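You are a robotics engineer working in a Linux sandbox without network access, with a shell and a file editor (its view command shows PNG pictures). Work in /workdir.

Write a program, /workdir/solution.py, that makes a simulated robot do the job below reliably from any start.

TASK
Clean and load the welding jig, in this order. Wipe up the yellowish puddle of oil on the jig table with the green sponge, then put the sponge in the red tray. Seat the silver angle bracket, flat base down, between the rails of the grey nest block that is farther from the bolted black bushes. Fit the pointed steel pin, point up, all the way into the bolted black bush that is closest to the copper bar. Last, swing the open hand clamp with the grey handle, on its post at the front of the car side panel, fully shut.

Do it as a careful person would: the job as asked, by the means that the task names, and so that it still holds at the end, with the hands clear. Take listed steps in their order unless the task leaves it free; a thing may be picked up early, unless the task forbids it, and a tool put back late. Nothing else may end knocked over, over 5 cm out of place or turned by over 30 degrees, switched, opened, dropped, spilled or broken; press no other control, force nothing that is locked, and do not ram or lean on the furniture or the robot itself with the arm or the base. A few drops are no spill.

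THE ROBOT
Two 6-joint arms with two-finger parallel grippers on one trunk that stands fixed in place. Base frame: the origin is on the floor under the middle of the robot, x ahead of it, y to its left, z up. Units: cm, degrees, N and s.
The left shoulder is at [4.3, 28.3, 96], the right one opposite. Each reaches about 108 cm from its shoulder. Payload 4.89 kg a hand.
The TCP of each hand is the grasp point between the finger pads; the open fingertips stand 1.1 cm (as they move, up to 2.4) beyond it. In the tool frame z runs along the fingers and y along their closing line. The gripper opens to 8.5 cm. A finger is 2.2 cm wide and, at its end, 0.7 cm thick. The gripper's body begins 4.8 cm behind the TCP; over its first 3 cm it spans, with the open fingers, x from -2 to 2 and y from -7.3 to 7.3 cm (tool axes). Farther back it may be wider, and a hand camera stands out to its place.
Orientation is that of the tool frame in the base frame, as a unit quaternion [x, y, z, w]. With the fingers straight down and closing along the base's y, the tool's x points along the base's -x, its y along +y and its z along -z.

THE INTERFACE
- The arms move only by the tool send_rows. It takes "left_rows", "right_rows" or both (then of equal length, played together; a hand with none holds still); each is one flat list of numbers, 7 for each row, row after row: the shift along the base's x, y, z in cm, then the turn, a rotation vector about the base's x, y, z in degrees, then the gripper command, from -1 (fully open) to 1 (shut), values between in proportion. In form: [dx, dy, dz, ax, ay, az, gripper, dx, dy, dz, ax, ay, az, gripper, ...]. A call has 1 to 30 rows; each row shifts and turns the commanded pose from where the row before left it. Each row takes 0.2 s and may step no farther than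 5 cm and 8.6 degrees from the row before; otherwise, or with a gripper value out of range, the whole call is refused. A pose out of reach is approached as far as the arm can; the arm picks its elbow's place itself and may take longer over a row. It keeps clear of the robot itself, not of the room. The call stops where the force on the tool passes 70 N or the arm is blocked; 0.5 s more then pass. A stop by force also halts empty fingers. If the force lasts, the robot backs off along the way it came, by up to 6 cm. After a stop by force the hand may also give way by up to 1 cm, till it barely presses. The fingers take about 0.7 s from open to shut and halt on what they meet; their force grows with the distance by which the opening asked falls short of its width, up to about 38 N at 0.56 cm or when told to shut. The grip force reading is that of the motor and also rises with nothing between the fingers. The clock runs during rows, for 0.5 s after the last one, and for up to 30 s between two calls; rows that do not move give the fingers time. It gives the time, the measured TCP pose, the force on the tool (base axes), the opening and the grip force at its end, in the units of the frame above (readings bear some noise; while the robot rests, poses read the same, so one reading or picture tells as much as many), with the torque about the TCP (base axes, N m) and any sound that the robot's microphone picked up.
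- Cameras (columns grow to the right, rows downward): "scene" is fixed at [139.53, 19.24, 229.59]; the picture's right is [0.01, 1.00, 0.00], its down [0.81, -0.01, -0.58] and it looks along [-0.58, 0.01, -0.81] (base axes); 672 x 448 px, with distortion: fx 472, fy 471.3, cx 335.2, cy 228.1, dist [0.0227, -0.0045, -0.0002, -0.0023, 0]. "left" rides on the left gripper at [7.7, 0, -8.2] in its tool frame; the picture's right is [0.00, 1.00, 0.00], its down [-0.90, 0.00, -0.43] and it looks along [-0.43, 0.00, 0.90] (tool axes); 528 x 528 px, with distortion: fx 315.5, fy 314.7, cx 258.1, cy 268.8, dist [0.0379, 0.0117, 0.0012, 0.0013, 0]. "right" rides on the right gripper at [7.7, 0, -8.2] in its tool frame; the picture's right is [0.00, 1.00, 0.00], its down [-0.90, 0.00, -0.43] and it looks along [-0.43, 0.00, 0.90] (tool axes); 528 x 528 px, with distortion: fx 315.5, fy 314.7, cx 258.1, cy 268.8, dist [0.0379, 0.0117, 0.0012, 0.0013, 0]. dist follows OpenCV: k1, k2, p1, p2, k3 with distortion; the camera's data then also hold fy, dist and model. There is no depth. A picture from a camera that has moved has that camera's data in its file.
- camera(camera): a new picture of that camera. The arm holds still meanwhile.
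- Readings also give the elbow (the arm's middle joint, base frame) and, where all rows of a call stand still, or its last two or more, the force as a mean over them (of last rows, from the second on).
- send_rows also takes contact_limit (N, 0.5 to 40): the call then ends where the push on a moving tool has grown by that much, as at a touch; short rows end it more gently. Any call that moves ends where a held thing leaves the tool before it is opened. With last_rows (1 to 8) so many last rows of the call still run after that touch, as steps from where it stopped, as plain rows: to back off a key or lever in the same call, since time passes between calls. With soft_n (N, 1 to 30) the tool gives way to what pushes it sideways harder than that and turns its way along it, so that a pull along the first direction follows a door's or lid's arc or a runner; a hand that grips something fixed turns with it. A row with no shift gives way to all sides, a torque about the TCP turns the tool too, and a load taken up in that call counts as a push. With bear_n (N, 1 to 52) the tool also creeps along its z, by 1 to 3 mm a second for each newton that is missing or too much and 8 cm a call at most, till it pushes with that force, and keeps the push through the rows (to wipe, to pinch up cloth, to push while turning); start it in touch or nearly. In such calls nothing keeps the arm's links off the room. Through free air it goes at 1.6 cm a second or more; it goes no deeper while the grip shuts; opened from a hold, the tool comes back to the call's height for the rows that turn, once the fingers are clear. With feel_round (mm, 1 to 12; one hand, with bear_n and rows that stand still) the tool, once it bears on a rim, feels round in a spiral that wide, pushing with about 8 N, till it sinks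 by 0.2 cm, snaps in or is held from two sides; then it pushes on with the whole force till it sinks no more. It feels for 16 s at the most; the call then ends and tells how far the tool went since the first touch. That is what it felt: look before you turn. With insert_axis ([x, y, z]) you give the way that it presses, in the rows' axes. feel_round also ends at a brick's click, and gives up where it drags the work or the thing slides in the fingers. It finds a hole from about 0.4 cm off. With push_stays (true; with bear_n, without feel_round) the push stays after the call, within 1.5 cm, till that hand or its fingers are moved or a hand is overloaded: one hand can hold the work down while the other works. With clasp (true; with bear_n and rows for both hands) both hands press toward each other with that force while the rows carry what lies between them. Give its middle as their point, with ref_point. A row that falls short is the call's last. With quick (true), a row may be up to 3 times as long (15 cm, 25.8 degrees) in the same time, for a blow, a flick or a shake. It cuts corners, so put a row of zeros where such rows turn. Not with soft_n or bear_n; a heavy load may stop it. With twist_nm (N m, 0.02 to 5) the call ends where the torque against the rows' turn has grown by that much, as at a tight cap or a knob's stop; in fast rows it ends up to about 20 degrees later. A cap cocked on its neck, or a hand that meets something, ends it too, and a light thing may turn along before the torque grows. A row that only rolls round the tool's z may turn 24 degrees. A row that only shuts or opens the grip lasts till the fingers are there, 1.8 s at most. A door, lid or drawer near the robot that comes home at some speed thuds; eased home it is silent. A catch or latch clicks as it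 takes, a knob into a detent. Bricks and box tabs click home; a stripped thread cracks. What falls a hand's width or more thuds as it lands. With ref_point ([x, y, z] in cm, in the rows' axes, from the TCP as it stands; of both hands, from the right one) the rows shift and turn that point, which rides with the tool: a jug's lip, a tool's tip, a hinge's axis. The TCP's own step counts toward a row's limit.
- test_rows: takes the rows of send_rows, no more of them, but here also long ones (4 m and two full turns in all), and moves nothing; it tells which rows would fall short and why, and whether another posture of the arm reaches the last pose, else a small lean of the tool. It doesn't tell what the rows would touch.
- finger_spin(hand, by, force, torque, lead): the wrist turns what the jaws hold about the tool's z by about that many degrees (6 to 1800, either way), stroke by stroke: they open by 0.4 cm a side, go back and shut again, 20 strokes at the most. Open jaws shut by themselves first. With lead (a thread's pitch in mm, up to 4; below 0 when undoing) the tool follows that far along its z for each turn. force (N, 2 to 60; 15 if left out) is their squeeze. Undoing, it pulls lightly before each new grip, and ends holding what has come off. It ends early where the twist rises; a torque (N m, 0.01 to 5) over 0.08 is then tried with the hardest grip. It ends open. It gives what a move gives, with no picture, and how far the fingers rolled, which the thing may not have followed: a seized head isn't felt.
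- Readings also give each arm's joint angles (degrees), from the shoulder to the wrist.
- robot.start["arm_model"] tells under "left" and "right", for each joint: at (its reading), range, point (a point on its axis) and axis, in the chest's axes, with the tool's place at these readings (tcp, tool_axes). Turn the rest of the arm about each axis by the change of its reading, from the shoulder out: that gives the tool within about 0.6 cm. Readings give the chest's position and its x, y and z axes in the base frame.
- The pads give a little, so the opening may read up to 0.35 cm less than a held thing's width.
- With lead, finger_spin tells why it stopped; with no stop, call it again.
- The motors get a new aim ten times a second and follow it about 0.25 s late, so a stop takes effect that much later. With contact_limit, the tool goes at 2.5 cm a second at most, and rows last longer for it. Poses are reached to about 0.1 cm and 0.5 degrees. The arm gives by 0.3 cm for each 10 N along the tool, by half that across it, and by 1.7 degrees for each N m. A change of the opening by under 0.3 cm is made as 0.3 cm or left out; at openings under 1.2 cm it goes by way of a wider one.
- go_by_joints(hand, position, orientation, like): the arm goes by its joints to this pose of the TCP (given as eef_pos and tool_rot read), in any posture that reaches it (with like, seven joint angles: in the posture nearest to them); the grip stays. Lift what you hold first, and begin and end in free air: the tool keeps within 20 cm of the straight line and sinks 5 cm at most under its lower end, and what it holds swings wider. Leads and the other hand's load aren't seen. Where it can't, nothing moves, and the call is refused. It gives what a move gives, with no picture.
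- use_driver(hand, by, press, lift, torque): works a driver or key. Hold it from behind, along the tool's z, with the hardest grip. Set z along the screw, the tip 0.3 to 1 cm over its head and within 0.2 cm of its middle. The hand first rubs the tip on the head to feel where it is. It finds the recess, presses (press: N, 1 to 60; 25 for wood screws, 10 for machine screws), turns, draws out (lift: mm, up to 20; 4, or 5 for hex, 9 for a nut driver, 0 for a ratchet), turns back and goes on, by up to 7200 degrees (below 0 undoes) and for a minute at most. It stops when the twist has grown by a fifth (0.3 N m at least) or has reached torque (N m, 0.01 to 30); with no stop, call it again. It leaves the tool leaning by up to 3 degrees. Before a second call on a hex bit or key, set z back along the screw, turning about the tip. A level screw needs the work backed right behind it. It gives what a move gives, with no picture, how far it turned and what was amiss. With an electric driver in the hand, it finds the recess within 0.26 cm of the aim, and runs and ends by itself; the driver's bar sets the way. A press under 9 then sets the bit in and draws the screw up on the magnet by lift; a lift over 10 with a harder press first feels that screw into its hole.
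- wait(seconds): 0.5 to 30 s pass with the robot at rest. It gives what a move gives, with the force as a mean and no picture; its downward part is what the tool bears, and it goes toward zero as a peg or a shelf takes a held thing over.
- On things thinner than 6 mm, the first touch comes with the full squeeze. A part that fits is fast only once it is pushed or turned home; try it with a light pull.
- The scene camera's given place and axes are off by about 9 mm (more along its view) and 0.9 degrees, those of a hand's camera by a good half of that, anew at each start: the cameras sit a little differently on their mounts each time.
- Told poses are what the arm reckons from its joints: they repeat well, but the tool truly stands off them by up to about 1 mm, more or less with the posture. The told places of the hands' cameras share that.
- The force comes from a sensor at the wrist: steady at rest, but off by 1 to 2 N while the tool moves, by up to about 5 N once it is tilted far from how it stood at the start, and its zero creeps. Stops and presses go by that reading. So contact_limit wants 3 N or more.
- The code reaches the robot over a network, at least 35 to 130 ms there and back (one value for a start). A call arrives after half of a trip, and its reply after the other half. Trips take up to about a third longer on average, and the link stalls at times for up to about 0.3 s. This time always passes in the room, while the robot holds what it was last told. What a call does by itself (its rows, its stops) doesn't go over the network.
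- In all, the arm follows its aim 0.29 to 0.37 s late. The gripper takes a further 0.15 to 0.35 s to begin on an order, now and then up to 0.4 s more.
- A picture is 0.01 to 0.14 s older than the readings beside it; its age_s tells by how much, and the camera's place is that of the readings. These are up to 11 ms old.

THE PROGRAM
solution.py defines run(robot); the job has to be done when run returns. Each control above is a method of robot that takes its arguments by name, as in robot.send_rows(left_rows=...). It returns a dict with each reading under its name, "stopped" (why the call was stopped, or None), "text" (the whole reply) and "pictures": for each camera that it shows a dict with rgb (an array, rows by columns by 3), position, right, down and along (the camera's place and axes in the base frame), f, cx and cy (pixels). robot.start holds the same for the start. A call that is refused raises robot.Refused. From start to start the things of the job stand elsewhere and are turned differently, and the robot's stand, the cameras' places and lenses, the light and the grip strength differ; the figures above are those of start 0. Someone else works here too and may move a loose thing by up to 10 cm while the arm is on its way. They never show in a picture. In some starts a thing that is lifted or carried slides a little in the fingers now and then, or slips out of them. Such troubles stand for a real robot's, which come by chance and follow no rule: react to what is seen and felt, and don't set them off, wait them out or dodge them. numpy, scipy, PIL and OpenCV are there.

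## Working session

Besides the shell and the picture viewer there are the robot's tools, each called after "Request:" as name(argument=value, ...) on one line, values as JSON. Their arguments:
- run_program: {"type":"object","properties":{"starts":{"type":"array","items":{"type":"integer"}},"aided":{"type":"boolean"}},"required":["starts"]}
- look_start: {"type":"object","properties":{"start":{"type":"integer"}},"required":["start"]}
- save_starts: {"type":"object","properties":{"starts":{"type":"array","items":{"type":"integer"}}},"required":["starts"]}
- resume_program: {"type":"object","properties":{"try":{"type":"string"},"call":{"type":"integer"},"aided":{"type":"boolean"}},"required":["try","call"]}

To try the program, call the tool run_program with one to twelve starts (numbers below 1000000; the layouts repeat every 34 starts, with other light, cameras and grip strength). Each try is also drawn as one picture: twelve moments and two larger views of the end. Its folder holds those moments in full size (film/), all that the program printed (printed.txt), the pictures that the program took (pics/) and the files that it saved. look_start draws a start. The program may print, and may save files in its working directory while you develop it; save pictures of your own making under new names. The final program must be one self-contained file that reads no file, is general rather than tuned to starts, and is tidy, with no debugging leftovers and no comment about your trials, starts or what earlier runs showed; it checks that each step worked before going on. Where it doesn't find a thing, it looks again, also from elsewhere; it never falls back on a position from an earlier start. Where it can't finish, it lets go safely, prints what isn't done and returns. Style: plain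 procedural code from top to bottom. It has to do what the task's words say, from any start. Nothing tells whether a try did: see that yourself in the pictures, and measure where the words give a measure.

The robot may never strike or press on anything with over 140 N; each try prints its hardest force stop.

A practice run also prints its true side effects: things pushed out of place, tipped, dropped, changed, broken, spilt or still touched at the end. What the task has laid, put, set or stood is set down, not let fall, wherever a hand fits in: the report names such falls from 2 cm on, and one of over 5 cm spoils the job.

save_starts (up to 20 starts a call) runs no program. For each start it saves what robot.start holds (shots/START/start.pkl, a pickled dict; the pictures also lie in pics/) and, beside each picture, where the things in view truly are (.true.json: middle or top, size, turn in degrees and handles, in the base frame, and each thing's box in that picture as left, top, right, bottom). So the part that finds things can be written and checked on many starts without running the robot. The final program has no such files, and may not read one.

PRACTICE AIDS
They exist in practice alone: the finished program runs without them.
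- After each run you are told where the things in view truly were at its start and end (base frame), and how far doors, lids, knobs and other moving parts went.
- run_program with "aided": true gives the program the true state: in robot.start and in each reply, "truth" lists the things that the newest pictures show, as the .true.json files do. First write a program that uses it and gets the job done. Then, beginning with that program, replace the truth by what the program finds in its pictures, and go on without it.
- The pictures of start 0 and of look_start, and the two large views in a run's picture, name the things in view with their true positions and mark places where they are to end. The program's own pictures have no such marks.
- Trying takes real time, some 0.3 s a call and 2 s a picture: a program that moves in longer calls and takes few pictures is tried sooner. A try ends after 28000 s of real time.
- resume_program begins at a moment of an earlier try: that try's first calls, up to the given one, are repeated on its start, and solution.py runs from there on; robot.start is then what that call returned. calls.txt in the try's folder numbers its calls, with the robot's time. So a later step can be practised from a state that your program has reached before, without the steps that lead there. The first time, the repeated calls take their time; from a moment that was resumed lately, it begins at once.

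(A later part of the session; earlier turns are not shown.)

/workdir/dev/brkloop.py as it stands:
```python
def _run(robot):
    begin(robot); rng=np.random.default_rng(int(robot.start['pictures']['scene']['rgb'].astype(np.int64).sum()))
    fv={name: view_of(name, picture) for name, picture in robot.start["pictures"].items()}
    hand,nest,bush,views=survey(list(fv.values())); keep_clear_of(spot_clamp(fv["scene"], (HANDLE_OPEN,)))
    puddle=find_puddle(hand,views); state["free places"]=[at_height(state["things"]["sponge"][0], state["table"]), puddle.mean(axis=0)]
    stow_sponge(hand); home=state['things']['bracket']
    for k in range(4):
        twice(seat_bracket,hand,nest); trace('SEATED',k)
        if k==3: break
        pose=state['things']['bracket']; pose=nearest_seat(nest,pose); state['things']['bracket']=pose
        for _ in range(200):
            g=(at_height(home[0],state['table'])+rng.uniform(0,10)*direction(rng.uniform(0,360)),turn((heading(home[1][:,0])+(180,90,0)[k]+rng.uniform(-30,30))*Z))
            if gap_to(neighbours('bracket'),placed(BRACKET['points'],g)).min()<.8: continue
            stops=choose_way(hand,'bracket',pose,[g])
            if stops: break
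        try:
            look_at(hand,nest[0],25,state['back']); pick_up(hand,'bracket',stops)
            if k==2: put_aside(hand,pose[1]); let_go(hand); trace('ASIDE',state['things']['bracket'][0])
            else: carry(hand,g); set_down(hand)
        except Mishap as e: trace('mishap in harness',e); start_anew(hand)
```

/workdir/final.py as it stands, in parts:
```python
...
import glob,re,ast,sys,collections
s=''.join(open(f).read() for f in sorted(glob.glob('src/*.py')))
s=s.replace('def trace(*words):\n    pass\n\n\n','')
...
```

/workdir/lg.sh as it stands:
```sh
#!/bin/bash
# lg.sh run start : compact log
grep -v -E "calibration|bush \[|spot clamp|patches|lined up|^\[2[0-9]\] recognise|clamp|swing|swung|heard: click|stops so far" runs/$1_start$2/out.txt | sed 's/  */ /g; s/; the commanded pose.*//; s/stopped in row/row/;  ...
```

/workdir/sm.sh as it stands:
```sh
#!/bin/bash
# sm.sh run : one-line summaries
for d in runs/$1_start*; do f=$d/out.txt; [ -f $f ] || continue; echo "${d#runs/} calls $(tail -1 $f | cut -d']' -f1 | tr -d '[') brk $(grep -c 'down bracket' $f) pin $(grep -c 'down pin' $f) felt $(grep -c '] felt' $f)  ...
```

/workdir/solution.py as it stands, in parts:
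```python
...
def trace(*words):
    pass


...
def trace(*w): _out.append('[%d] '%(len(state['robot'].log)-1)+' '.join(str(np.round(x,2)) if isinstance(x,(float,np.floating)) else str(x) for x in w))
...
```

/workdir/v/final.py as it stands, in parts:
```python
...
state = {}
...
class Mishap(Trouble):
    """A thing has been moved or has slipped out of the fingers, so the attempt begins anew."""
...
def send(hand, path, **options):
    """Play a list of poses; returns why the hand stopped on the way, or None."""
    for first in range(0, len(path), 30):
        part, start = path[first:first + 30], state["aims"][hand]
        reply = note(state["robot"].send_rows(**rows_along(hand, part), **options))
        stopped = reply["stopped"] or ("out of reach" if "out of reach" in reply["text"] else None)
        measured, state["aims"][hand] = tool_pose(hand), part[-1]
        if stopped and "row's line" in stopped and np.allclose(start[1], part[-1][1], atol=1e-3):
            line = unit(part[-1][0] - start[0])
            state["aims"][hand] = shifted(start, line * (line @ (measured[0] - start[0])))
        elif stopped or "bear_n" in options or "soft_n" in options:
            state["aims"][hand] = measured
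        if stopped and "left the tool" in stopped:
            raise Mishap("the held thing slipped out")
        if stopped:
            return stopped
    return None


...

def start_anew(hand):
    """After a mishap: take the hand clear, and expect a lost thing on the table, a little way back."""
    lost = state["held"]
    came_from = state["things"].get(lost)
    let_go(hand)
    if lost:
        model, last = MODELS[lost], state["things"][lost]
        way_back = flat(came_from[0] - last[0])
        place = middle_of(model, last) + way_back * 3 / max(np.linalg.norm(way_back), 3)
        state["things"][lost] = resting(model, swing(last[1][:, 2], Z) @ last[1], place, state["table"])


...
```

```bash
cd /workdir && ./sm.sh 046 | cut -c1-110; cat > sm2.sh <<'E'
#!/bin/bash
for d in runs/$1_start*; do echo -n "${d#runs/}"; awk '/FAULT /{printf " <%s %s>",$3,$4} /way (sponge|bracket|pin)/{printf " [%s%s %d w%s]",substr($3,1,1),($4=="True"?"":"*"),$6,$11} /gripped/{printf " g%s",$NF} /down (bracket|pin)/{printf " %s",$4} /felt/{printf " felt"} /] drag /{printf " DRAG"} /STOP/{printf " STOP"} /\] oil/{printf " oil%s",$3} /seated|fitted/{printf " chk%s",$3}' $d/out.txt; echo; done
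E
chmod +x sm2.sh; ./sm2.sh 046; ./lg.sh 046 10215 | sed -n '/locate pin/,$p' | head -60
```

```text
046_start10202 calls 174 brk 1 pin 1 felt 0 strokes 1 takes 3 moved 0 left 0 stops 0 | The job is done. ok cpu
046_start10215 calls 265 brk 1 pin 1 felt 0 strokes 1 takes 6 moved 0 left 2 stops 2 | The job is done. ok cpu
046_start10216 calls 231 brk 1 pin 1 felt 0 strokes 1 takes 6 moved 0 left 3 stops 3 | The job is done. ok cpu
046_start10217 calls 163 brk 1 pin 1 felt 0 strokes 1 takes 3 moved 0 left 0 stops 0 | The job is done. ok cpu
046_start10221 calls 160 brk 1 pin 1 felt 0 strokes 1 takes 3 moved 0 left 0 stops 0 | The job is done. ok cpu
046_start10224 calls 164 brk 1 pin 1 felt 0 strokes 1 takes 3 moved 0 left 0 stops 0 | The job is done. ok cpu
046_start10228 calls 160 brk 1 pin 1 felt 0 strokes 1 takes 3 moved 0 left 0 stops 0 | The job is done. ok cpu
046_start10229 calls 172 brk 1 pin 1 felt 0 strokes 1 takes 3 moved 0 left 0 stops 0 | The job is done. ok cpu
046_start10230 calls 207 brk 1 pin 1 felt 0 strokes 1 takes 5 moved 0 left 1 stops 1 | The job is done. ok cpu
046_start10232 calls 171 brk 1 pin 1 felt 0 strokes 1 takes 3 moved 0 left 0 stops 0 | The job is done. ok cpu
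046_start10233 calls 163 brk 1 pin 1 felt 0 strokes 1 takes 3 moved 0 left 0 stops 0 | The job is done. ok cpu
046_start6830 calls 159 brk 1 pin 1 felt 0 strokes 1 takes 3 moved 0 left 0 stops 0 | The job is done. ok cpu 
046_start10202 oil[] [s 0 w6.6] [b 15 w8.0] g0.72 -0.03 chk0.69 [p 40 w1.8] g0.84 0.0 chk0.74
046_start10215 oil[] [s 0 w6.6] [b 15 w8.0] g0.68 0.03 chk0.66 [p 40 w1.8] g0.79 STOP chk0.08 [p* 0 w1.8] g0.6 [p 45 w1.8] g0.56 STOP [p 37 w1.8] g0.54 0.1 chk0.68
046_start10216 oil[] [s 0 w6.6] [b 15 w8.0] g0.68 STOP [b 15 w8.0] g0.68 STOP [b 15 w8.0] g0.66 STOP [b 15 w8.0] g0.7 -0.02 chk0.67 [p 40 w1.8] g0.79 -0.0 chk0.64
046_start10217 oil[] [s 0 w6.6] [b 15 w8.0] g0.69 -0.03 chk0.71 [p 40 w1.8] g0.81 0.02 chk0.72
046_start10221 oil[] [s 0 w6.6] [b 15 w8.0] g0.72 -0.02 chk0.7 [p 40 w1.8] g0.81 0.02 chk0.73
046_start10224 oil[] [s 0 w6.6] [b 15 w8.0] g0.69 0.01 chk0.72 [p 40 w1.8] g0.78 0.04 chk0.72
046_start10228 oil[] [s 0 w6.6] [b 15 w8.0] g0.71 0.0 chk0.69 [p 40 w1.8] g0.78 -0.04 chk0.7
046_start10229 oil[] [s 0 w6.6] [b 15 w8.0] g0.64 0.16 chk0.7 [p 40 w1.8] g0.83 -0.0 chk0.7
046_start10230 oil[] [s 0 w6.6] [b 15 w8.0] g0.67 -0.01 chk0.69 [p 40 w1.8] g0.73 STOP [p* 0 w1.8] g0.51 [p 45 w1.8] g0.62 0.07 chk0.68
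046_start10232 oil[] [s 0 w6.6] [b 15 w8.0] g0.68 0.06 chk0.64 [p 48 w1.8] g0.8 0.02 chk0.72
046_start10233 oil[] [s 0 w6.6] [b 15 w8.0] g0.7 -0.0 chk0.7 [p 48 w1.8] g0.84 -0.02 chk0.7
046_start6830 oil[] [s 0 w6.6] [b 15 w8.0] g0.68 0.03 chk0.66 [p 40 w1.8] g0.73 -0.01 chk0.67
[114] locate pin [76.3 -9.79 71. ] 0.63
[115] way pin True lean 40.0 40.0 yaw -120.39 -120.79 1.8 34.34
[118] still pin [-0.05 -0.07 0. ] 0.87
[123] still pin [0.01 0.01 0. ] 0.85
[125] gripped [-0.01 -0.01 0. ] 0.79
[128] STOP: row 9 (right hand): the held thing left the tool
[136] fitted 0.08 [ 0.54 -0.07 0. ] 4.21
[139] locate pin [ 91.07 -14.05 71. ] 0.0
[151] recognise pin poses_fallen 46 0.44 [ 85.75 -34.64 72.22] 97
[154] locate pin [ 83.41 -37.86 72.71] 0.61
[157] recognise pin poses_fallen 93 0.59 [ 85.54 -34.5 72.22] 97
[164] way pin False lean 0.0 0.0 yaw -122.26 -135.0 1.8 19.54
[167] still pin [-0.07 -0.03 0. ] 0.68
[171] still pin [-0.06 -0.1 0. ] 0.65
[173] gripped [-0.01 0.02 0. ] 0.6
[183] locate pin [ 54.43 -11.63 72.71] 0.57
[186] recognise pin poses_fallen 85 0.56 [57.23 -8.81 72.22] 97
[186] recognise pin poses_fallen 85 0.57 [57.23 -8.8 72.22] 97
[187] way pin True lean 45.0 52.0 yaw 45.37 60.0 1.8 18.31
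[190] still pin [-0.01 0.05 0. ] 0.67
[193] still pin [-0.03 -0. 0. ] 0.61
[195] gripped [-0. -0.05 0. ] 0.56
[198] STOP: row 11 (right hand): the held thing left the tool
[204] locate pin [ 73.77 -12.71 71. ] 0.0
[207] recognise pin poses_fallen 84 0.56 [ 72.96 -12.3 72.22] 97
[208] way pin True lean 37.0 60.0 yaw 48.83 60.0 1.8 10.23
[211] still pin [-0.03 0.05 0. ] 0.66
[215] still pin [0.04 0.03 0. ] 0.62
[217] gripped [-0.01 0.01 0. ] 0.54
[221] in hand pin 0.6 0.61 [-0.02 -0. 0.04] [0. 0.13 0. ]
[221] bush 0.64 [0.03 0.09 0. ]
[225] in hand pin 0.56 0.57 [-0.03 -0. 0.05] [-0. 0.39 -0. ]
[237] down pin 0.1
[246] fitted 0.68 [0.01 0.11 0.01] 0.44
```

Request:
run_program(starts=[13603,13604,13606,13607,13608,13609,13610,13612,13613,13614,13618,13620])

```text
start 13603: the program ran to its end; ended at 217 s after 162 calls; force stops 0; side effects: none; picture: runs/047_start13603/film.png
truly, at the start (base frame, cm): scouring sponge middle [53.7, -12.7, 72.6]; shim tray middle [29.0, 26.2, 72.5], turned -45.0 degrees; gusset bracket middle [64.3, -2.1, 72.8], turned -45.0 degrees; left bracket nest top [57.3, 20.5, 74.0], turned -45.0 degrees; locating pin middle [72.8, -13.4, 75.0], turned -45.0 degrees; left pin bush top [95.5, -20.5, 71.0], turned -45.0 degrees; front middle hand clamp middle [45.2, 48.1, 125.0], turned to 75.0 degrees (shut 0.0, open 75.0)
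truly, at the end (base frame, cm): scouring sponge middle [28.9, 26.3, 73.0]; shim tray middle [29.0, 26.2, 72.5], turned -45.0 degrees; gusset bracket middle [57.3, 20.5, 75.8], turned -45.0 degrees; left bracket nest top [57.3, 20.5, 74.0], turned -45.0 degrees; locating pin middle [95.4, -20.5, 75.0], turned -45.0 degrees; left pin bush top [95.5, -20.5, 71.0], turned -45.0 degrees; front middle hand clamp middle [50.4, 53.2, 119.5], turned to -0.0 degrees (shut 0.0, open 75.0)
truly, parts that move: front middle hand clamp turns from 0 (shut) to 75 (open) degrees: 75 at the start, -0 to 75 on the way, -0 at the end; front left hand clamp turns from 0 (shut) to 75 (open) degrees: -0 at the start, -0 to -0 on the way, -0 at the end
The job is done.
ok cpu 16 MB 243

start 13604: the program ran to its end; ended at 237 s after 175 calls; force stops 0; side effects: none; picture: runs/047_start13604/film.png
truly, at the start (base frame, cm): scouring sponge middle [53.7, -12.7, 72.6]; shim tray middle [29.0, 26.2, 72.5], turned -45.0 degrees; gusset bracket middle [64.3, -2.1, 72.8], turned -45.0 degrees; left bracket nest top [57.3, 20.5, 74.0], turned -45.0 degrees; locating pin middle [72.8, -13.4, 75.0], turned -45.0 degrees; left pin bush top [95.5, -20.5, 71.0], turned -45.0 degrees; front middle hand clamp middle [45.2, 48.1, 125.0], turned to 75.0 degrees (shut 0.0, open 75.0)
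truly, at the end (base frame, cm): scouring sponge middle [29.1, 26.3, 73.0]; shim tray middle [29.0, 26.2, 72.5], turned -45.0 degrees; gusset bracket middle [57.3, 20.5, 75.8], turned -45.0 degrees; left bracket nest top [57.3, 20.5, 74.0], turned -45.0 degrees; locating pin middle [95.4, -20.4, 75.0], turned -45.0 degrees; left pin bush top [95.5, -20.5, 71.0], turned -45.0 degrees; front middle hand clamp middle [50.4, 53.2, 119.5], turned to -0.0 degrees (shut 0.0, open 75.0)
truly, parts that move: front middle hand clamp turns from 0 (shut) to 75 (open) degrees: 75 at the start, -0 to 75 on the way, -0 at the end; front left hand clamp turns from 0 (shut) to 75 (open) degrees: -0 at the start, -0 to -0 on the way, -0 at the end
The job is done.
ok cpu 20 MB 241

start 13606: the program ran to its end; ended at 222 s after 167 calls; force stops 0; side effects: none; picture: runs/047_start13606/film.png
truly, at the start (base frame, cm): scouring sponge middle [53.7, -12.7, 72.6]; shim tray middle [29.0, 26.2, 72.5], turned -45.0 degrees; gusset bracket middle [64.3, -2.1, 72.8], turned -45.0 degrees; left bracket nest top [57.3, 20.5, 74.0], turned -45.0 degrees; locating pin middle [72.8, -13.4, 75.0], turned -45.0 degrees; left pin bush top [95.5, -20.5, 71.0], turned -45.0 degrees; front middle hand clamp middle [45.2, 48.1, 125.0], turned to 75.0 degrees (shut 0.0, open 75.0)
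truly, at the end (base frame, cm): scouring sponge middle [29.1, 26.2, 73.0]; shim tray middle [29.0, 26.2, 72.5], turned -45.0 degrees; gusset bracket middle [57.4, 20.5, 75.8], turned -45.0 degrees; left bracket nest top [57.3, 20.5, 74.0], turned -45.0 degrees; locating pin middle [95.4, -20.5, 75.0], turned -44.0 degrees; left pin bush top [95.5, -20.5, 71.0], turned -45.0 degrees; front middle hand clamp middle [50.4, 53.2, 119.5], turned to -0.0 degrees (shut 0.0, open 75.0)
truly, parts that move: front middle hand clamp turns from 0 (shut) to 75 (open) degrees: 75 at the start, -0 to 75 on the way, -0 at the end; front left hand clamp turns from 0 (shut) to 75 (open) degrees: -0 at the start, -0 to -0 on the way, -0 at the end
The job is done.
ok cpu 12 MB 243

start 13607: the program ran to its end; ended at 252 s after 193 calls; force stops 0; side effects: none; picture: runs/047_start13607/film.png
truly, at the start (base frame, cm): scouring sponge middle [53.7, -12.7, 72.6]; shim tray middle [29.0, 26.2, 72.5], turned -45.0 degrees; gusset bracket middle [64.3, -2.1, 72.8], turned -45.0 degrees; left bracket nest top [57.3, 20.5, 74.0], turned -45.0 degrees; locating pin middle [72.8, -13.4, 75.0], turned -45.0 degrees; left pin bush top [95.5, -20.5, 71.0], turned -45.0 degrees; front middle hand clamp middle [45.2, 48.1, 125.0], turned to 75.0 degrees (shut 0.0, open 75.0)
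truly, at the end (base frame, cm): scouring sponge middle [28.9, 26.2, 73.0]; shim tray middle [29.0, 26.2, 72.5], turned -45.0 degrees; gusset bracket middle [57.2, 20.5, 75.8], turned -45.0 degrees; left bracket nest top [57.3, 20.5, 74.0], turned -45.0 degrees; locating pin middle [95.5, -20.5, 75.0], turned -45.0 degrees; left pin bush top [95.5, -20.5, 71.0], turned -45.0 degrees; front middle hand clamp middle [50.4, 53.2, 119.5], turned to -0.0 degrees (shut 0.0, open 75.0)
truly, parts that move: front middle hand clamp turns from 0 (shut) to 75 (open) degrees: 75 at the start, -0 to 75 on the way, -0 at the end; front left hand clamp turns from 0 (shut) to 75 (open) degrees: -0 at the start, -0 to -0 on the way, -0 at the end
The job is done.
ok cpu 21 MB 261

start 13608: the program ran to its end; ended at 281 s after 210 calls; force stops 0; side effects: none; picture: runs/047_start13608/film.png
truly, at the start (base frame, cm): scouring sponge middle [53.7, -12.7, 72.6]; shim tray middle [29.0, 26.2, 72.5], turned -45.0 degrees; gusset bracket middle [64.3, -2.1, 72.8], turned -45.0 degrees; left bracket nest top [57.3, 20.5, 74.0], turned -45.0 degrees; locating pin middle [72.8, -13.4, 75.0], turned -45.0 degrees; left pin bush top [95.5, -20.5, 71.0], turned -45.0 degrees; front middle hand clamp middle [45.2, 48.1, 125.0], turned to 75.0 degrees (shut 0.0, open 75.0)
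truly, at the end (base frame, cm): scouring sponge middle [29.3, 26.2, 73.0]; shim tray middle [29.0, 26.2, 72.5], turned -45.0 degrees; gusset bracket middle [57.3, 20.5, 75.8], turned -45.0 degrees; left bracket nest top [57.3, 20.5, 74.0], turned -45.0 degrees; locating pin middle [95.5, -20.5, 75.0], turned -63.0 degrees; left pin bush top [95.5, -20.5, 71.0], turned -45.0 degrees; front middle hand clamp middle [50.4, 53.2, 119.5], turned to -0.0 degrees (shut 0.0, open 75.0)
truly, parts that move: front middle hand clamp turns from 0 (shut) to 75 (open) degrees: 75 at the start, -0 to 75 on the way, -0 at the end; front left hand clamp turns from 0 (shut) to 75 (open) degrees: -0 at the start, -0 to -0 on the way, -0 at the end
The job is done.
ok cpu 19 MB 266

start 13609: the program ran to its end; ended at 211 s after 161 calls; force stops 0; side effects: none; picture: runs/047_start13609/film.png
truly, at the start (base frame, cm): scouring sponge middle [53.7, -12.7, 72.6]; shim tray middle [29.0, 26.2, 72.5], turned -45.0 degrees; gusset bracket middle [64.3, -2.1, 72.8], turned -45.0 degrees; left bracket nest top [57.3, 20.5, 74.0], turned -45.0 degrees; locating pin middle [72.8, -13.4, 75.0], turned -45.0 degrees; left pin bush top [95.5, -20.5, 71.0], turned -45.0 degrees; front middle hand clamp middle [45.2, 48.1, 125.0], turned to 75.0 degrees (shut 0.0, open 75.0)
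truly, at the end (base frame, cm): scouring sponge middle [29.3, 26.3, 73.0]; shim tray middle [29.0, 26.2, 72.5], turned -45.0 degrees; gusset bracket middle [57.3, 20.5, 75.8], turned -45.0 degrees; left bracket nest top [57.3, 20.5, 74.0], turned -45.0 degrees; locating pin middle [95.5, -20.4, 75.0], turned -45.0 degrees; left pin bush top [95.5, -20.5, 71.0], turned -45.0 degrees; front middle hand clamp middle [50.4, 53.2, 119.5], turned to -0.0 degrees (shut 0.0, open 75.0)
truly, parts that move: front middle hand clamp turns from 0 (shut) to 75 (open) degrees: 75 at the start, -0 to 75 on the way, -0 at the end; front left hand clamp turns from 0 (shut) to 75 (open) degrees: -0 at the start, -0 to -0 on the way, -0 at the end
The job is done.
ok cpu 12 MB 243

start 13610: the program ran to its end; ended at 235 s after 164 calls; force stops 0; side effects: none; picture: runs/047_start13610/film.png
truly, at the start (base frame, cm): scouring sponge middle [53.7, -12.7, 72.6]; shim tray middle [29.0, 26.2, 72.5], turned -45.0 degrees; gusset bracket middle [64.3, -2.1, 72.8], turned -45.0 degrees; left bracket nest top [57.3, 20.5, 74.0], turned -45.0 degrees; locating pin middle [72.8, -13.4, 75.0], turned -45.0 degrees; left pin bush top [95.5, -20.5, 71.0], turned -45.0 degrees; front middle hand clamp middle [45.2, 48.1, 125.0], turned to 75.0 degrees (shut 0.0, open 75.0)
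truly, at the end (base frame, cm): scouring sponge middle [29.2, 26.2, 73.0]; shim tray middle [29.0, 26.2, 72.5], turned -45.0 degrees; gusset bracket middle [57.4, 20.5, 75.8], turned -45.0 degrees; left bracket nest top [57.3, 20.5, 74.0], turned -45.0 degrees; locating pin middle [95.4, -20.5, 75.0], turned -45.0 degrees; front middle hand clamp middle [50.4, 53.2, 119.5], turned to -0.0 degrees (shut 0.0, open 75.0)
truly, parts that move: front middle hand clamp turns from 0 (shut) to 75 (open) degrees: 75 at the start, -0 to 75 on the way, -0 at the end; front left hand clamp turns from 0 (shut) to 75 (open) degrees: -0 at the start, -0 to -0 on the way, -0 at the end
The job is done.
ok cpu 13 MB 243

start 13612: the program ran to its end; ended at 212 s after 161 calls; force stops 0; side effects: none; picture: runs/047_start13612/film.png
truly, at the start (base frame, cm): scouring sponge middle [53.7, -12.7, 72.6]; shim tray middle [29.0, 26.2, 72.5], turned -45.0 degrees; gusset bracket middle [64.3, -2.1, 72.8], turned -45.0 degrees; left bracket nest top [57.3, 20.5, 74.0], turned -45.0 degrees; locating pin middle [72.8, -13.4, 75.0], turned -45.0 degrees; left pin bush top [95.5, -20.5, 71.0], turned -45.0 degrees; front middle hand clamp middle [45.2, 48.1, 125.0], turned to 75.0 degrees (shut 0.0, open 75.0)
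truly, at the end (base frame, cm): scouring sponge middle [29.1, 26.3, 73.0]; shim tray middle [29.0, 26.2, 72.5], turned -45.0 degrees; gusset bracket middle [57.3, 20.5, 75.8], turned -45.0 degrees; left bracket nest top [57.3, 20.5, 74.0], turned -45.0 degrees; locating pin middle [95.5, -20.5, 75.0], turned -45.0 degrees; left pin bush top [95.5, -20.5, 71.0], turned -45.0 degrees; front middle hand clamp middle [50.4, 53.2, 119.5], turned to -0.0 degrees (shut 0.0, open 75.0)
truly, parts that move: front middle hand clamp turns from 0 (shut) to 75 (open) degrees: 75 at the start, -0 to 75 on the way, -0 at the end; front left hand clamp turns from 0 (shut) to 75 (open) degrees: -0 at the start, -0 to -0 on the way, -0 at the end
The job is done.
ok cpu 13 MB 274

start 13613: the program ran to its end; ended at 253 s after 191 calls; force stops 0; side effects: none; picture: runs/047_start13613/film.png
truly, at the start (base frame, cm): scouring sponge middle [53.7, -12.7, 72.6]; shim tray middle [29.0, 26.2, 72.5], turned -45.0 degrees; gusset bracket middle [64.3, -2.1, 72.8], turned -45.0 degrees; left bracket nest top [57.3, 20.5, 74.0], turned -45.0 degrees; locating pin middle [72.8, -13.4, 75.0], turned -45.0 degrees; left pin bush top [95.5, -20.5, 71.0], turned -45.0 degrees; front middle hand clamp middle [45.2, 48.1, 125.0], turned to 75.0 degrees (shut 0.0, open 75.0)
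truly, at the end (base frame, cm): scouring sponge middle [29.0, 26.1, 73.0]; shim tray middle [29.0, 26.2, 72.5], turned -45.0 degrees; gusset bracket middle [57.3, 20.5, 75.8], turned -45.0 degrees; left bracket nest top [57.3, 20.5, 74.0], turned -45.0 degrees; locating pin middle [95.5, -20.5, 75.0], turned -45.0 degrees; left pin bush top [95.5, -20.5, 71.0], turned -45.0 degrees; front middle hand clamp middle [50.4, 53.2, 119.5], turned to -0.0 degrees (shut 0.0, open 75.0)
truly, parts that move: front middle hand clamp turns from 0 (shut) to 75 (open) degrees: 75 at the start, -0 to 75 on the way, -0 at the end; front left hand clamp turns from 0 (shut) to 75 (open) degrees: -0 at the start, -0 to -0 on the way, -0 at the end
The job is done.
ok cpu 18 MB 250

start 13614: the program ran to its end; ended at 219 s after 167 calls; force stops 0; side effects: none; picture: runs/047_start13614/film.png
truly, at the start (base frame, cm): scouring sponge middle [53.7, -12.7, 72.6]; shim tray middle [29.0, 26.2, 72.5], turned -45.0 degrees; gusset bracket middle [64.3, -2.1, 72.8], turned -45.0 degrees; left bracket nest top [57.3, 20.5, 74.0], turned -45.0 degrees; locating pin middle [72.8, -13.4, 75.0], turned -45.0 degrees; left pin bush top [95.5, -20.5, 71.0], turned -45.0 degrees; front middle hand clamp middle [45.2, 48.1, 125.0], turned to 75.0 degrees (shut 0.0, open 75.0)
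truly, at the end (base frame, cm): scouring sponge middle [29.0, 26.1, 73.0]; shim tray middle [29.0, 26.2, 72.5], turned -45.0 degrees; gusset bracket middle [57.3, 20.6, 75.8], turned -45.0 degrees; left bracket nest top [57.3, 20.5, 74.0], turned -45.0 degrees; locating pin middle [95.5, -20.5, 75.0], turned -45.0 degrees; left pin bush top [95.5, -20.5, 71.0], turned -45.0 degrees; front middle hand clamp middle [50.4, 53.2, 119.5], turned to -0.0 degrees (shut 0.0, open 75.0)
truly, parts that move: front middle hand clamp turns from 0 (shut) to 75 (open) degrees: 75 at the start, -0 to 75 on the way, -0 at the end; front left hand clamp turns from 0 (shut) to 75 (open) degrees: -0 at the start, -0 to -0 on the way, -0 at the end
The job is done.
ok cpu 12 MB 261

start 13618: the program ran to its end; ended at 227 s after 172 calls; force stops 0; side effects: none; picture: runs/047_start13618/film.png
truly, at the start (base frame, cm): scouring sponge middle [53.7, -12.7, 72.6]; shim tray middle [29.0, 26.2, 72.5], turned -45.0 degrees; gusset bracket middle [64.3, -2.1, 72.8], turned -45.0 degrees; left bracket nest top [57.3, 20.5, 74.0], turned -45.0 degrees; locating pin middle [72.8, -13.4, 75.0], turned -45.0 degrees; left pin bush top [95.5, -20.5, 71.0], turned -45.0 degrees; front middle hand clamp middle [45.2, 48.1, 125.0], turned to 75.0 degrees (shut 0.0, open 75.0)
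truly, at the end (base frame, cm): scouring sponge middle [29.0, 26.1, 73.0]; shim tray middle [29.0, 26.2, 72.5], turned -45.0 degrees; gusset bracket middle [57.3, 20.5, 75.8], turned -45.0 degrees; left bracket nest top [57.3, 20.5, 74.0], turned -45.0 degrees; locating pin middle [95.5, -20.4, 75.0], turned -50.0 degrees; left pin bush top [95.5, -20.5, 71.0], turned -45.0 degrees; front middle hand clamp middle [50.4, 53.2, 119.5], turned to -0.0 degrees (shut 0.0, open 75.0)
truly, parts that move: front middle hand clamp turns from 0 (shut) to 75 (open) degrees: 75 at the start, -0 to 75 on the way, -0 at the end; front left hand clamp turns from 0 (shut) to 75 (open) degrees: -0 at the start, -0 to -0 on the way, -0 at the end
The job is done.
ok cpu 17 MB 243

start 13620: the program ran to its end; ended at 227 s after 170 calls; force stops 0; side effects: none; picture: runs/047_start13620/film.png
truly, at the start (base frame, cm): scouring sponge middle [53.7, -12.7, 72.6]; shim tray middle [29.0, 26.2, 72.5], turned -45.0 degrees; gusset bracket middle [64.3, -2.1, 72.8], turned -45.0 degrees; left bracket nest top [57.3, 20.5, 74.0], turned -45.0 degrees; locating pin middle [72.8, -13.4, 75.0], turned -45.0 degrees; left pin bush top [95.5, -20.5, 71.0], turned -45.0 degrees; front middle hand clamp middle [45.2, 48.1, 125.0], turned to 75.0 degrees (shut 0.0, open 75.0)
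truly, at the end (base frame, cm): scouring sponge middle [29.1, 26.2, 73.0]; shim tray middle [29.0, 26.2, 72.5], turned -45.0 degrees; gusset bracket middle [57.3, 20.5, 75.8], turned -45.0 degrees; left bracket nest top [57.3, 20.5, 74.0], turned -45.0 degrees; locating pin middle [95.5, -20.5, 75.0], turned -46.0 degrees; left pin bush top [95.5, -20.5, 71.0], turned -45.0 degrees; front middle hand clamp middle [50.4, 53.2, 119.5], turned to -0.0 degrees (shut 0.0, open 75.0)
truly, parts that move: front middle hand clamp turns from 0 (shut) to 75 (open) degrees: 75 at the start, -0 to 75 on the way, -0 at the end; front left hand clamp turns from 0 (shut) to 75 (open) degrees: -0 at the start, -0 to -0 on the way, -0 at the end
The job is done.
ok cpu 17 MB 266
```

```bash
cd /workdir && ./sm2.sh 047
```

```text
047_start13603 oil[] [s 0 w6.6] [b 15 w8.0] g0.67 0.04 chk0.61 [p 40 w1.8] g0.71 0.03 chk0.65
047_start13604 oil[] [s 0 w6.6] [b 15 w8.0] [b 15 w8.0] g0.66 0.01 chk0.63 [p 40 w1.8] g0.77 0.02 chk0.66
047_start13606 oil[] [s 0 w6.6] [b 15 w8.0] g0.68 0.0 chk0.66 [p 40 w1.8] g0.79 2.73 felt chk0.69
047_start13607 oil[] [s 0 w6.6] [b 15 w8.0] [b 15 w8.0] g0.7 STOP [b 15 w8.0] g0.69 0.02 chk0.69 [p 40 w1.8] g0.71 -0.02 chk0.72
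047_start13608 oil[] [s 0 w6.6] [b 15 w8.0] g0.69 0.0 chk0.71 [p 40 w1.8] g0.81 STOP [p* 0 w1.8] g0.58 [p 45 w1.8] g0.48 0.05 chk0.7
047_start13609 oil[] [s 0 w6.6] [b 15 w8.0] g0.67 -0.01 chk0.68 [p 40 w1.8] g0.83 0.0 chk0.64
047_start13610 oil[] [s 0 w6.6] [b 15 w8.0] g0.72 0.0 chk0.69 [p 40 w1.8] g0.84 -0.02 chk0.71
047_start13612 oil[] [s 0 w6.6] [b 15 w8.0] g0.71 0.0 chk0.71 [p 40 w1.8] g0.74 -0.03 chk0.72
047_start13613 oil[] [s 0 w6.6] [b 15 w8.0] [b 15 w8.0] g0.73 STOP [b 15 w8.0] g0.74 -0.06 chk0.7 [p 40 w1.8] g0.73 0.03 chk0.73
047_start13614 oil[] [s 0 w6.6] [b 15 w8.0] g0.73 -0.03 chk0.73 [p 40 w1.8] g0.82 0.05 chk0.73
047_start13618 oil[] [s 0 w6.6] [b 15 w8.0] [b 15 w8.0] g0.74 -0.04 chk0.72 [p 40 w1.8] g0.79 0.29 chk0.74
047_start13620 oil[] [s 0 w6.6] [b 15 w8.0] g0.7 0.01 chk0.66 [p 40 w1.8] g0.73 0.01 chk0.63
```

```bash
cd /workdir && cp -r src src_v9 && python3 final.py && python3 -c "import ast;ast.parse(open('solution.py').read())" && grep -n -E "open\(|import |print\(|#" solution.py | cut -c1-160; python3 -m pyflakes solution.py 2>&1 | head; sed -n '/^def find_nests/,/^def calibrate/p;/^def line_up/,/^def view_axes/p;/^def begin/,$p' solution.py
```

```text
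lines 1958 long []
7:import contextlib
8:import itertools
10:import cv2
11:import numpy as np
12:from scipy.optimize import least_squares
13:from scipy.spatial import ConvexHull
14:from scipy.spatial.transform import Rotation
37:# ---------------------------------------------------------------- geometry
109:# ---------------------------------------------------------------- solid models
243:# ---------------------------------------------------------------- cameras
245:SLOPE_UNIT = np.float32(1 / 128)  # The maps of a picture are kept as small integers, to spare memory.
323:# ---------------------------------------------------------------- fitting models to edges
409:# ---------------------------------------------------------------- colours
483:# ---------------------------------------------------------------- searching for a model
536:# ---------------------------------------------------------------- the arms' reach
687:# ---------------------------------------------------------------- moving
795:# ---------------------------------------------------------------- the survey
954:# ---------------------------------------------------------------- finding the loose things
957:# Shares of a thing's outline that have to show: for a sighting, to go by it, and to look no further.
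1149:# ---------------------------------------------------------------- picking up and carrying
1386:# ---------------------------------------------------------------- choosing a grip
1489:        move(hand, shifted(state["aims"][hand], 2.5 * Z), 0.3)  # The robot may report the pin as lost here.
1518:# ---------------------------------------------------------------- step 1: the oil and the sponge
1650:        # The fingers stay high: deep in the tray they would wedge between its walls as they open.
1668:# ---------------------------------------------------------------- step 2: the bracket
1722:# ---------------------------------------------------------------- step 3: the pin
1778:# ---------------------------------------------------------------- step 4: the clamp
1906:# ---------------------------------------------------------------- the whole job
1935:        print(f"Trying again: {trouble}.")
1955:        print("The job is done.")
1957:        print(f"Stopped: {trouble}. Not done: {', '.join(to_do)}.")
python3.13: No module named pyflakes
def find_nests(views):
    """The blue dots in the pockets of both nest blocks, at one height and near that of the table; or None."""
    dots, found, pairs = [[(view, dot) for dot in blue_dots(view)] for view in views], [], []
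    for first, second in itertools.combinations(dots, 2):
        found += [(point, miss) for point, miss in map(meeting_point, itertools.product(first, second)) if miss < 1.0]
    for (a, miss_a), (b, miss_b) in itertools.combinations(found, 2):
        step, off_table = abs(a[2] - b[2]), abs((a[2] + b[2]) / 2 - NEST_HEIGHT - state["table"])
        if np.linalg.norm(a - b) > 15 and step < 3 and off_table < 18:
            pairs.append((miss_a + miss_b + step + 0.2 * off_table, [a, b]))
    return min(pairs, key=lambda pair: pair[0])[1] if pairs else None


def calibrate(hand, views, dots):
def line_up(hand, wanted, within=0.03):
    """Bring the grasp to a pose, and correct the small error with which the arm settles there."""
    move(hand, compose(wanted, invert(state["grasp"])), 2.0)
    for count in range(12):
        (place, axes), aim = held_pose(hand), state["aims"][hand]
        miss, twist = flat(wanted[0] - place), turn_vector(wanted[1] @ axes.T)[2]
        if max(np.linalg.norm(miss), abs(twist) / 10) < within + 0.004 * count:
            break
        move(hand, (aim[0] + 0.7 * miss, turn(0.7 * twist * Z) @ aim[1]))


def view_axes(hand):
def begin(robot):
    start = robot.start
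    state.clear()
    state.update(robot=robot, readings=dict(start), room=[], table=0.0, things={}, fixed=[], blocked=[], held=None,
                 arms={hand: read_arm(start, hand) for hand in ("left", "right")},
                 mounts={name: np.zeros(6) for name in ("left", "right", "scene")},
                 grips={"left": -1.0, "right": -1.0})
    state["aims"] = {hand: tool_pose(hand) for hand in state["arms"]}


def make_safe():
    """Set down whatever a hand holds, and take the hands clear."""
    for hand in state["arms"]:
        try:
            if state["held"] and state["grips"][hand] > -0.5:
                set_down(hand)
            set_opening(hand, FULL_OPENING)
            rise(hand, state["table"] + CRUISING_HEIGHT)
        except Mishap:
            start_anew(hand)


def twice(step, *arguments):
    """Do a step; if it fails, put things down and try once more."""
    try:
        return step(*arguments)
    except Exception as trouble:
        print(f"Trying again: {trouble}.")
        make_safe()
        return step(*arguments)


def run(robot):
    begin(robot)
    to_do = ["wipe up the oil", "put the sponge in the tray", "seat the bracket", "fit the pin", "shut the clamp"]
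    first_views = {name: view_of(name, picture) for name, picture in robot.start["pictures"].items()}
    try:
        hand, nest, bush, views = twice(survey, list(first_views.values()))
        clamp = spot_clamp(first_views["scene"], (HANDLE_OPEN,))
        if clamp:
            keep_clear_of(clamp)
        puddle = find_puddle(hand, views)
        state["free places"] = [at_height(state["things"]["sponge"][0], state["table"]), puddle.mean(axis=0)]
        steps = ((wipe_oil, puddle), (stow_sponge,), (seat_bracket, nest), (fit_pin, bush), (shut_clamp, clamp))
        for step, *arguments in steps:
            twice(step, hand, *arguments)
            to_do.pop(0)
        print("The job is done.")
    except Exception as trouble:
        print(f"Stopped: {trouble}. Not done: {', '.join(to_do)}.")
        make_safe()
```

View /workdir/runs/047_start13608/film.png

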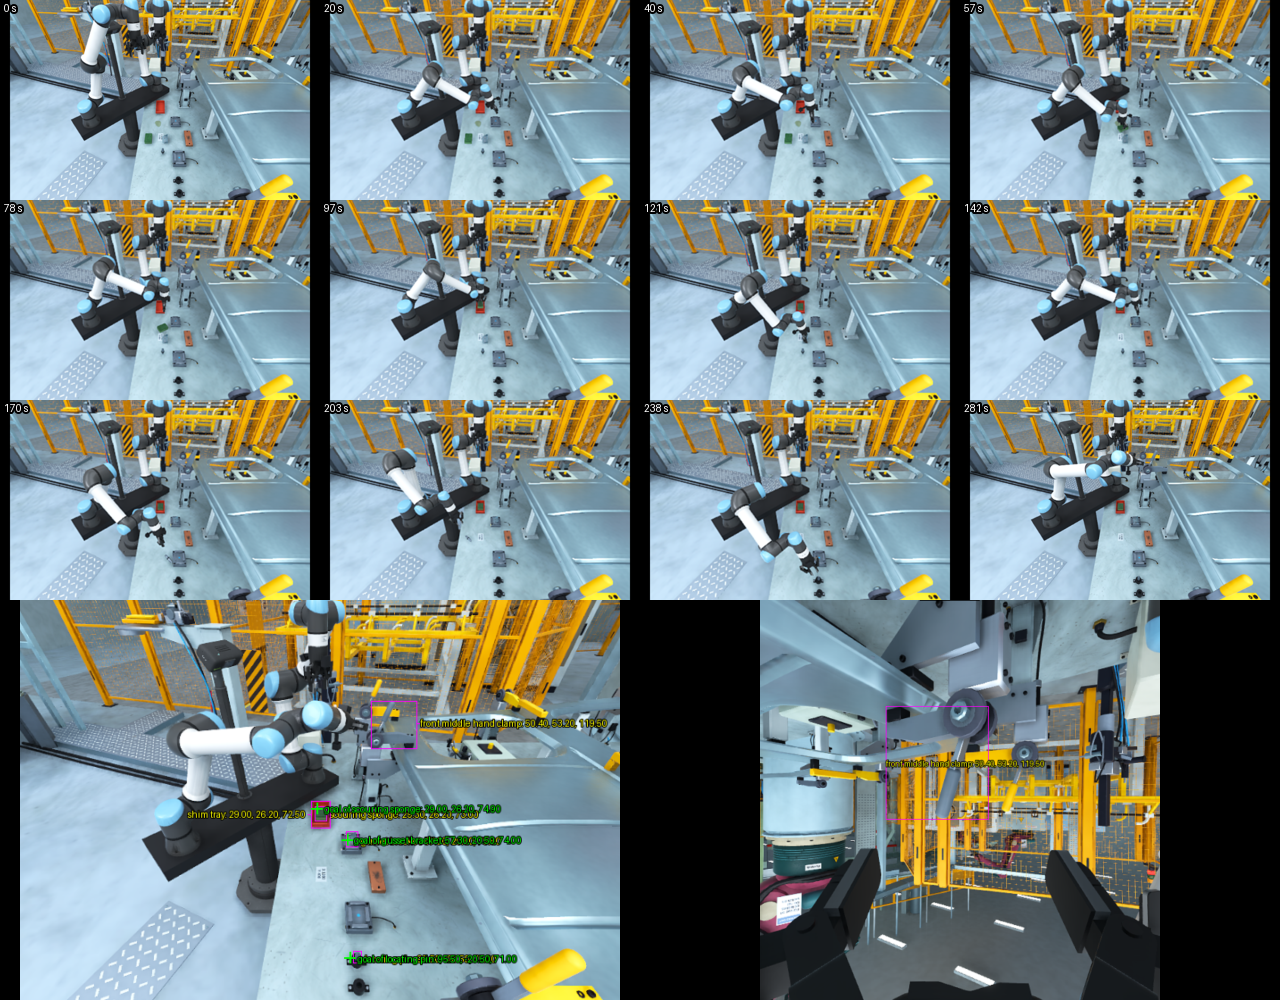

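```bash
cd /workdir && grep -n -B1 "start_anew(hand)" src/*.py | grep -v '^--' | cut -c1-110; python3 - <<'E'
import re,glob
for f in glob.glob('src/*.py')+['dev/brkloop.py']:
    s=open(f).read()
    t=re.sub(r'except Mishap:\n(\s+)start_anew\(hand\)',r'except Mishap as mishap:\n\1start_anew(hand, mishap)',s)
    t=t.replace("trace('mishap in harness',e); start_anew(hand)","start_anew(hand,e)")
    t=t.replace('''def start_anew(hand):
    """After a mishap: take the hand clear, and expect a lost thing on the table, a little way back."""
    lost = state["held"]
''','''def start_anew(hand, mishap):
    """After a mishap: take the hand clear, and expect a lost thing on the table, a little way back."""
    print(f"Beginning anew: {mishap}.")
    lost = state["held"]
''')
    t=t.replace('''raise Mishap("the held thing slipped out")''','''raise Mishap(f"the {state['held'] or 'touched thing'} slipped out of the fingers")''')
    if t!=s: open(f,'w').write(t)
E
python3 final.py; grep -n "start_anew\|slipped out" solution.py; cp solution.py final_v10.py
```

```text
src/60_handle.py-194-
src/60_handle.py:195:def start_anew(hand):
src/70_wipe.py-105-        except Mishap:
src/70_wipe.py:106:            start_anew(hand)
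src/70_wipe.py-150-        except Mishap:
src/70_wipe.py:151:            start_anew(hand)
src/75_parts.py-52-        except Mishap:
src/75_parts.py:53:            start_anew(hand)
src/75_parts.py-111-        except Mishap:
src/75_parts.py:112:            start_anew(hand)
src/90_run.py-27-        except Mishap:
src/90_run.py:28:            start_anew(hand)
lines 1959 long []
34:    """A thing has been moved or has slipped out of the fingers, so the attempt begins anew."""
724:            raise Mishap(f"the {state['held'] or 'touched thing'} slipped out of the fingers")
1339:def start_anew(hand, mishap):
1621:            start_anew(hand, mishap)
1663:            start_anew(hand, mishap)
1717:            start_anew(hand, mishap)
1773:            start_anew(hand, mishap)
1928:            start_anew(hand, mishap)
```

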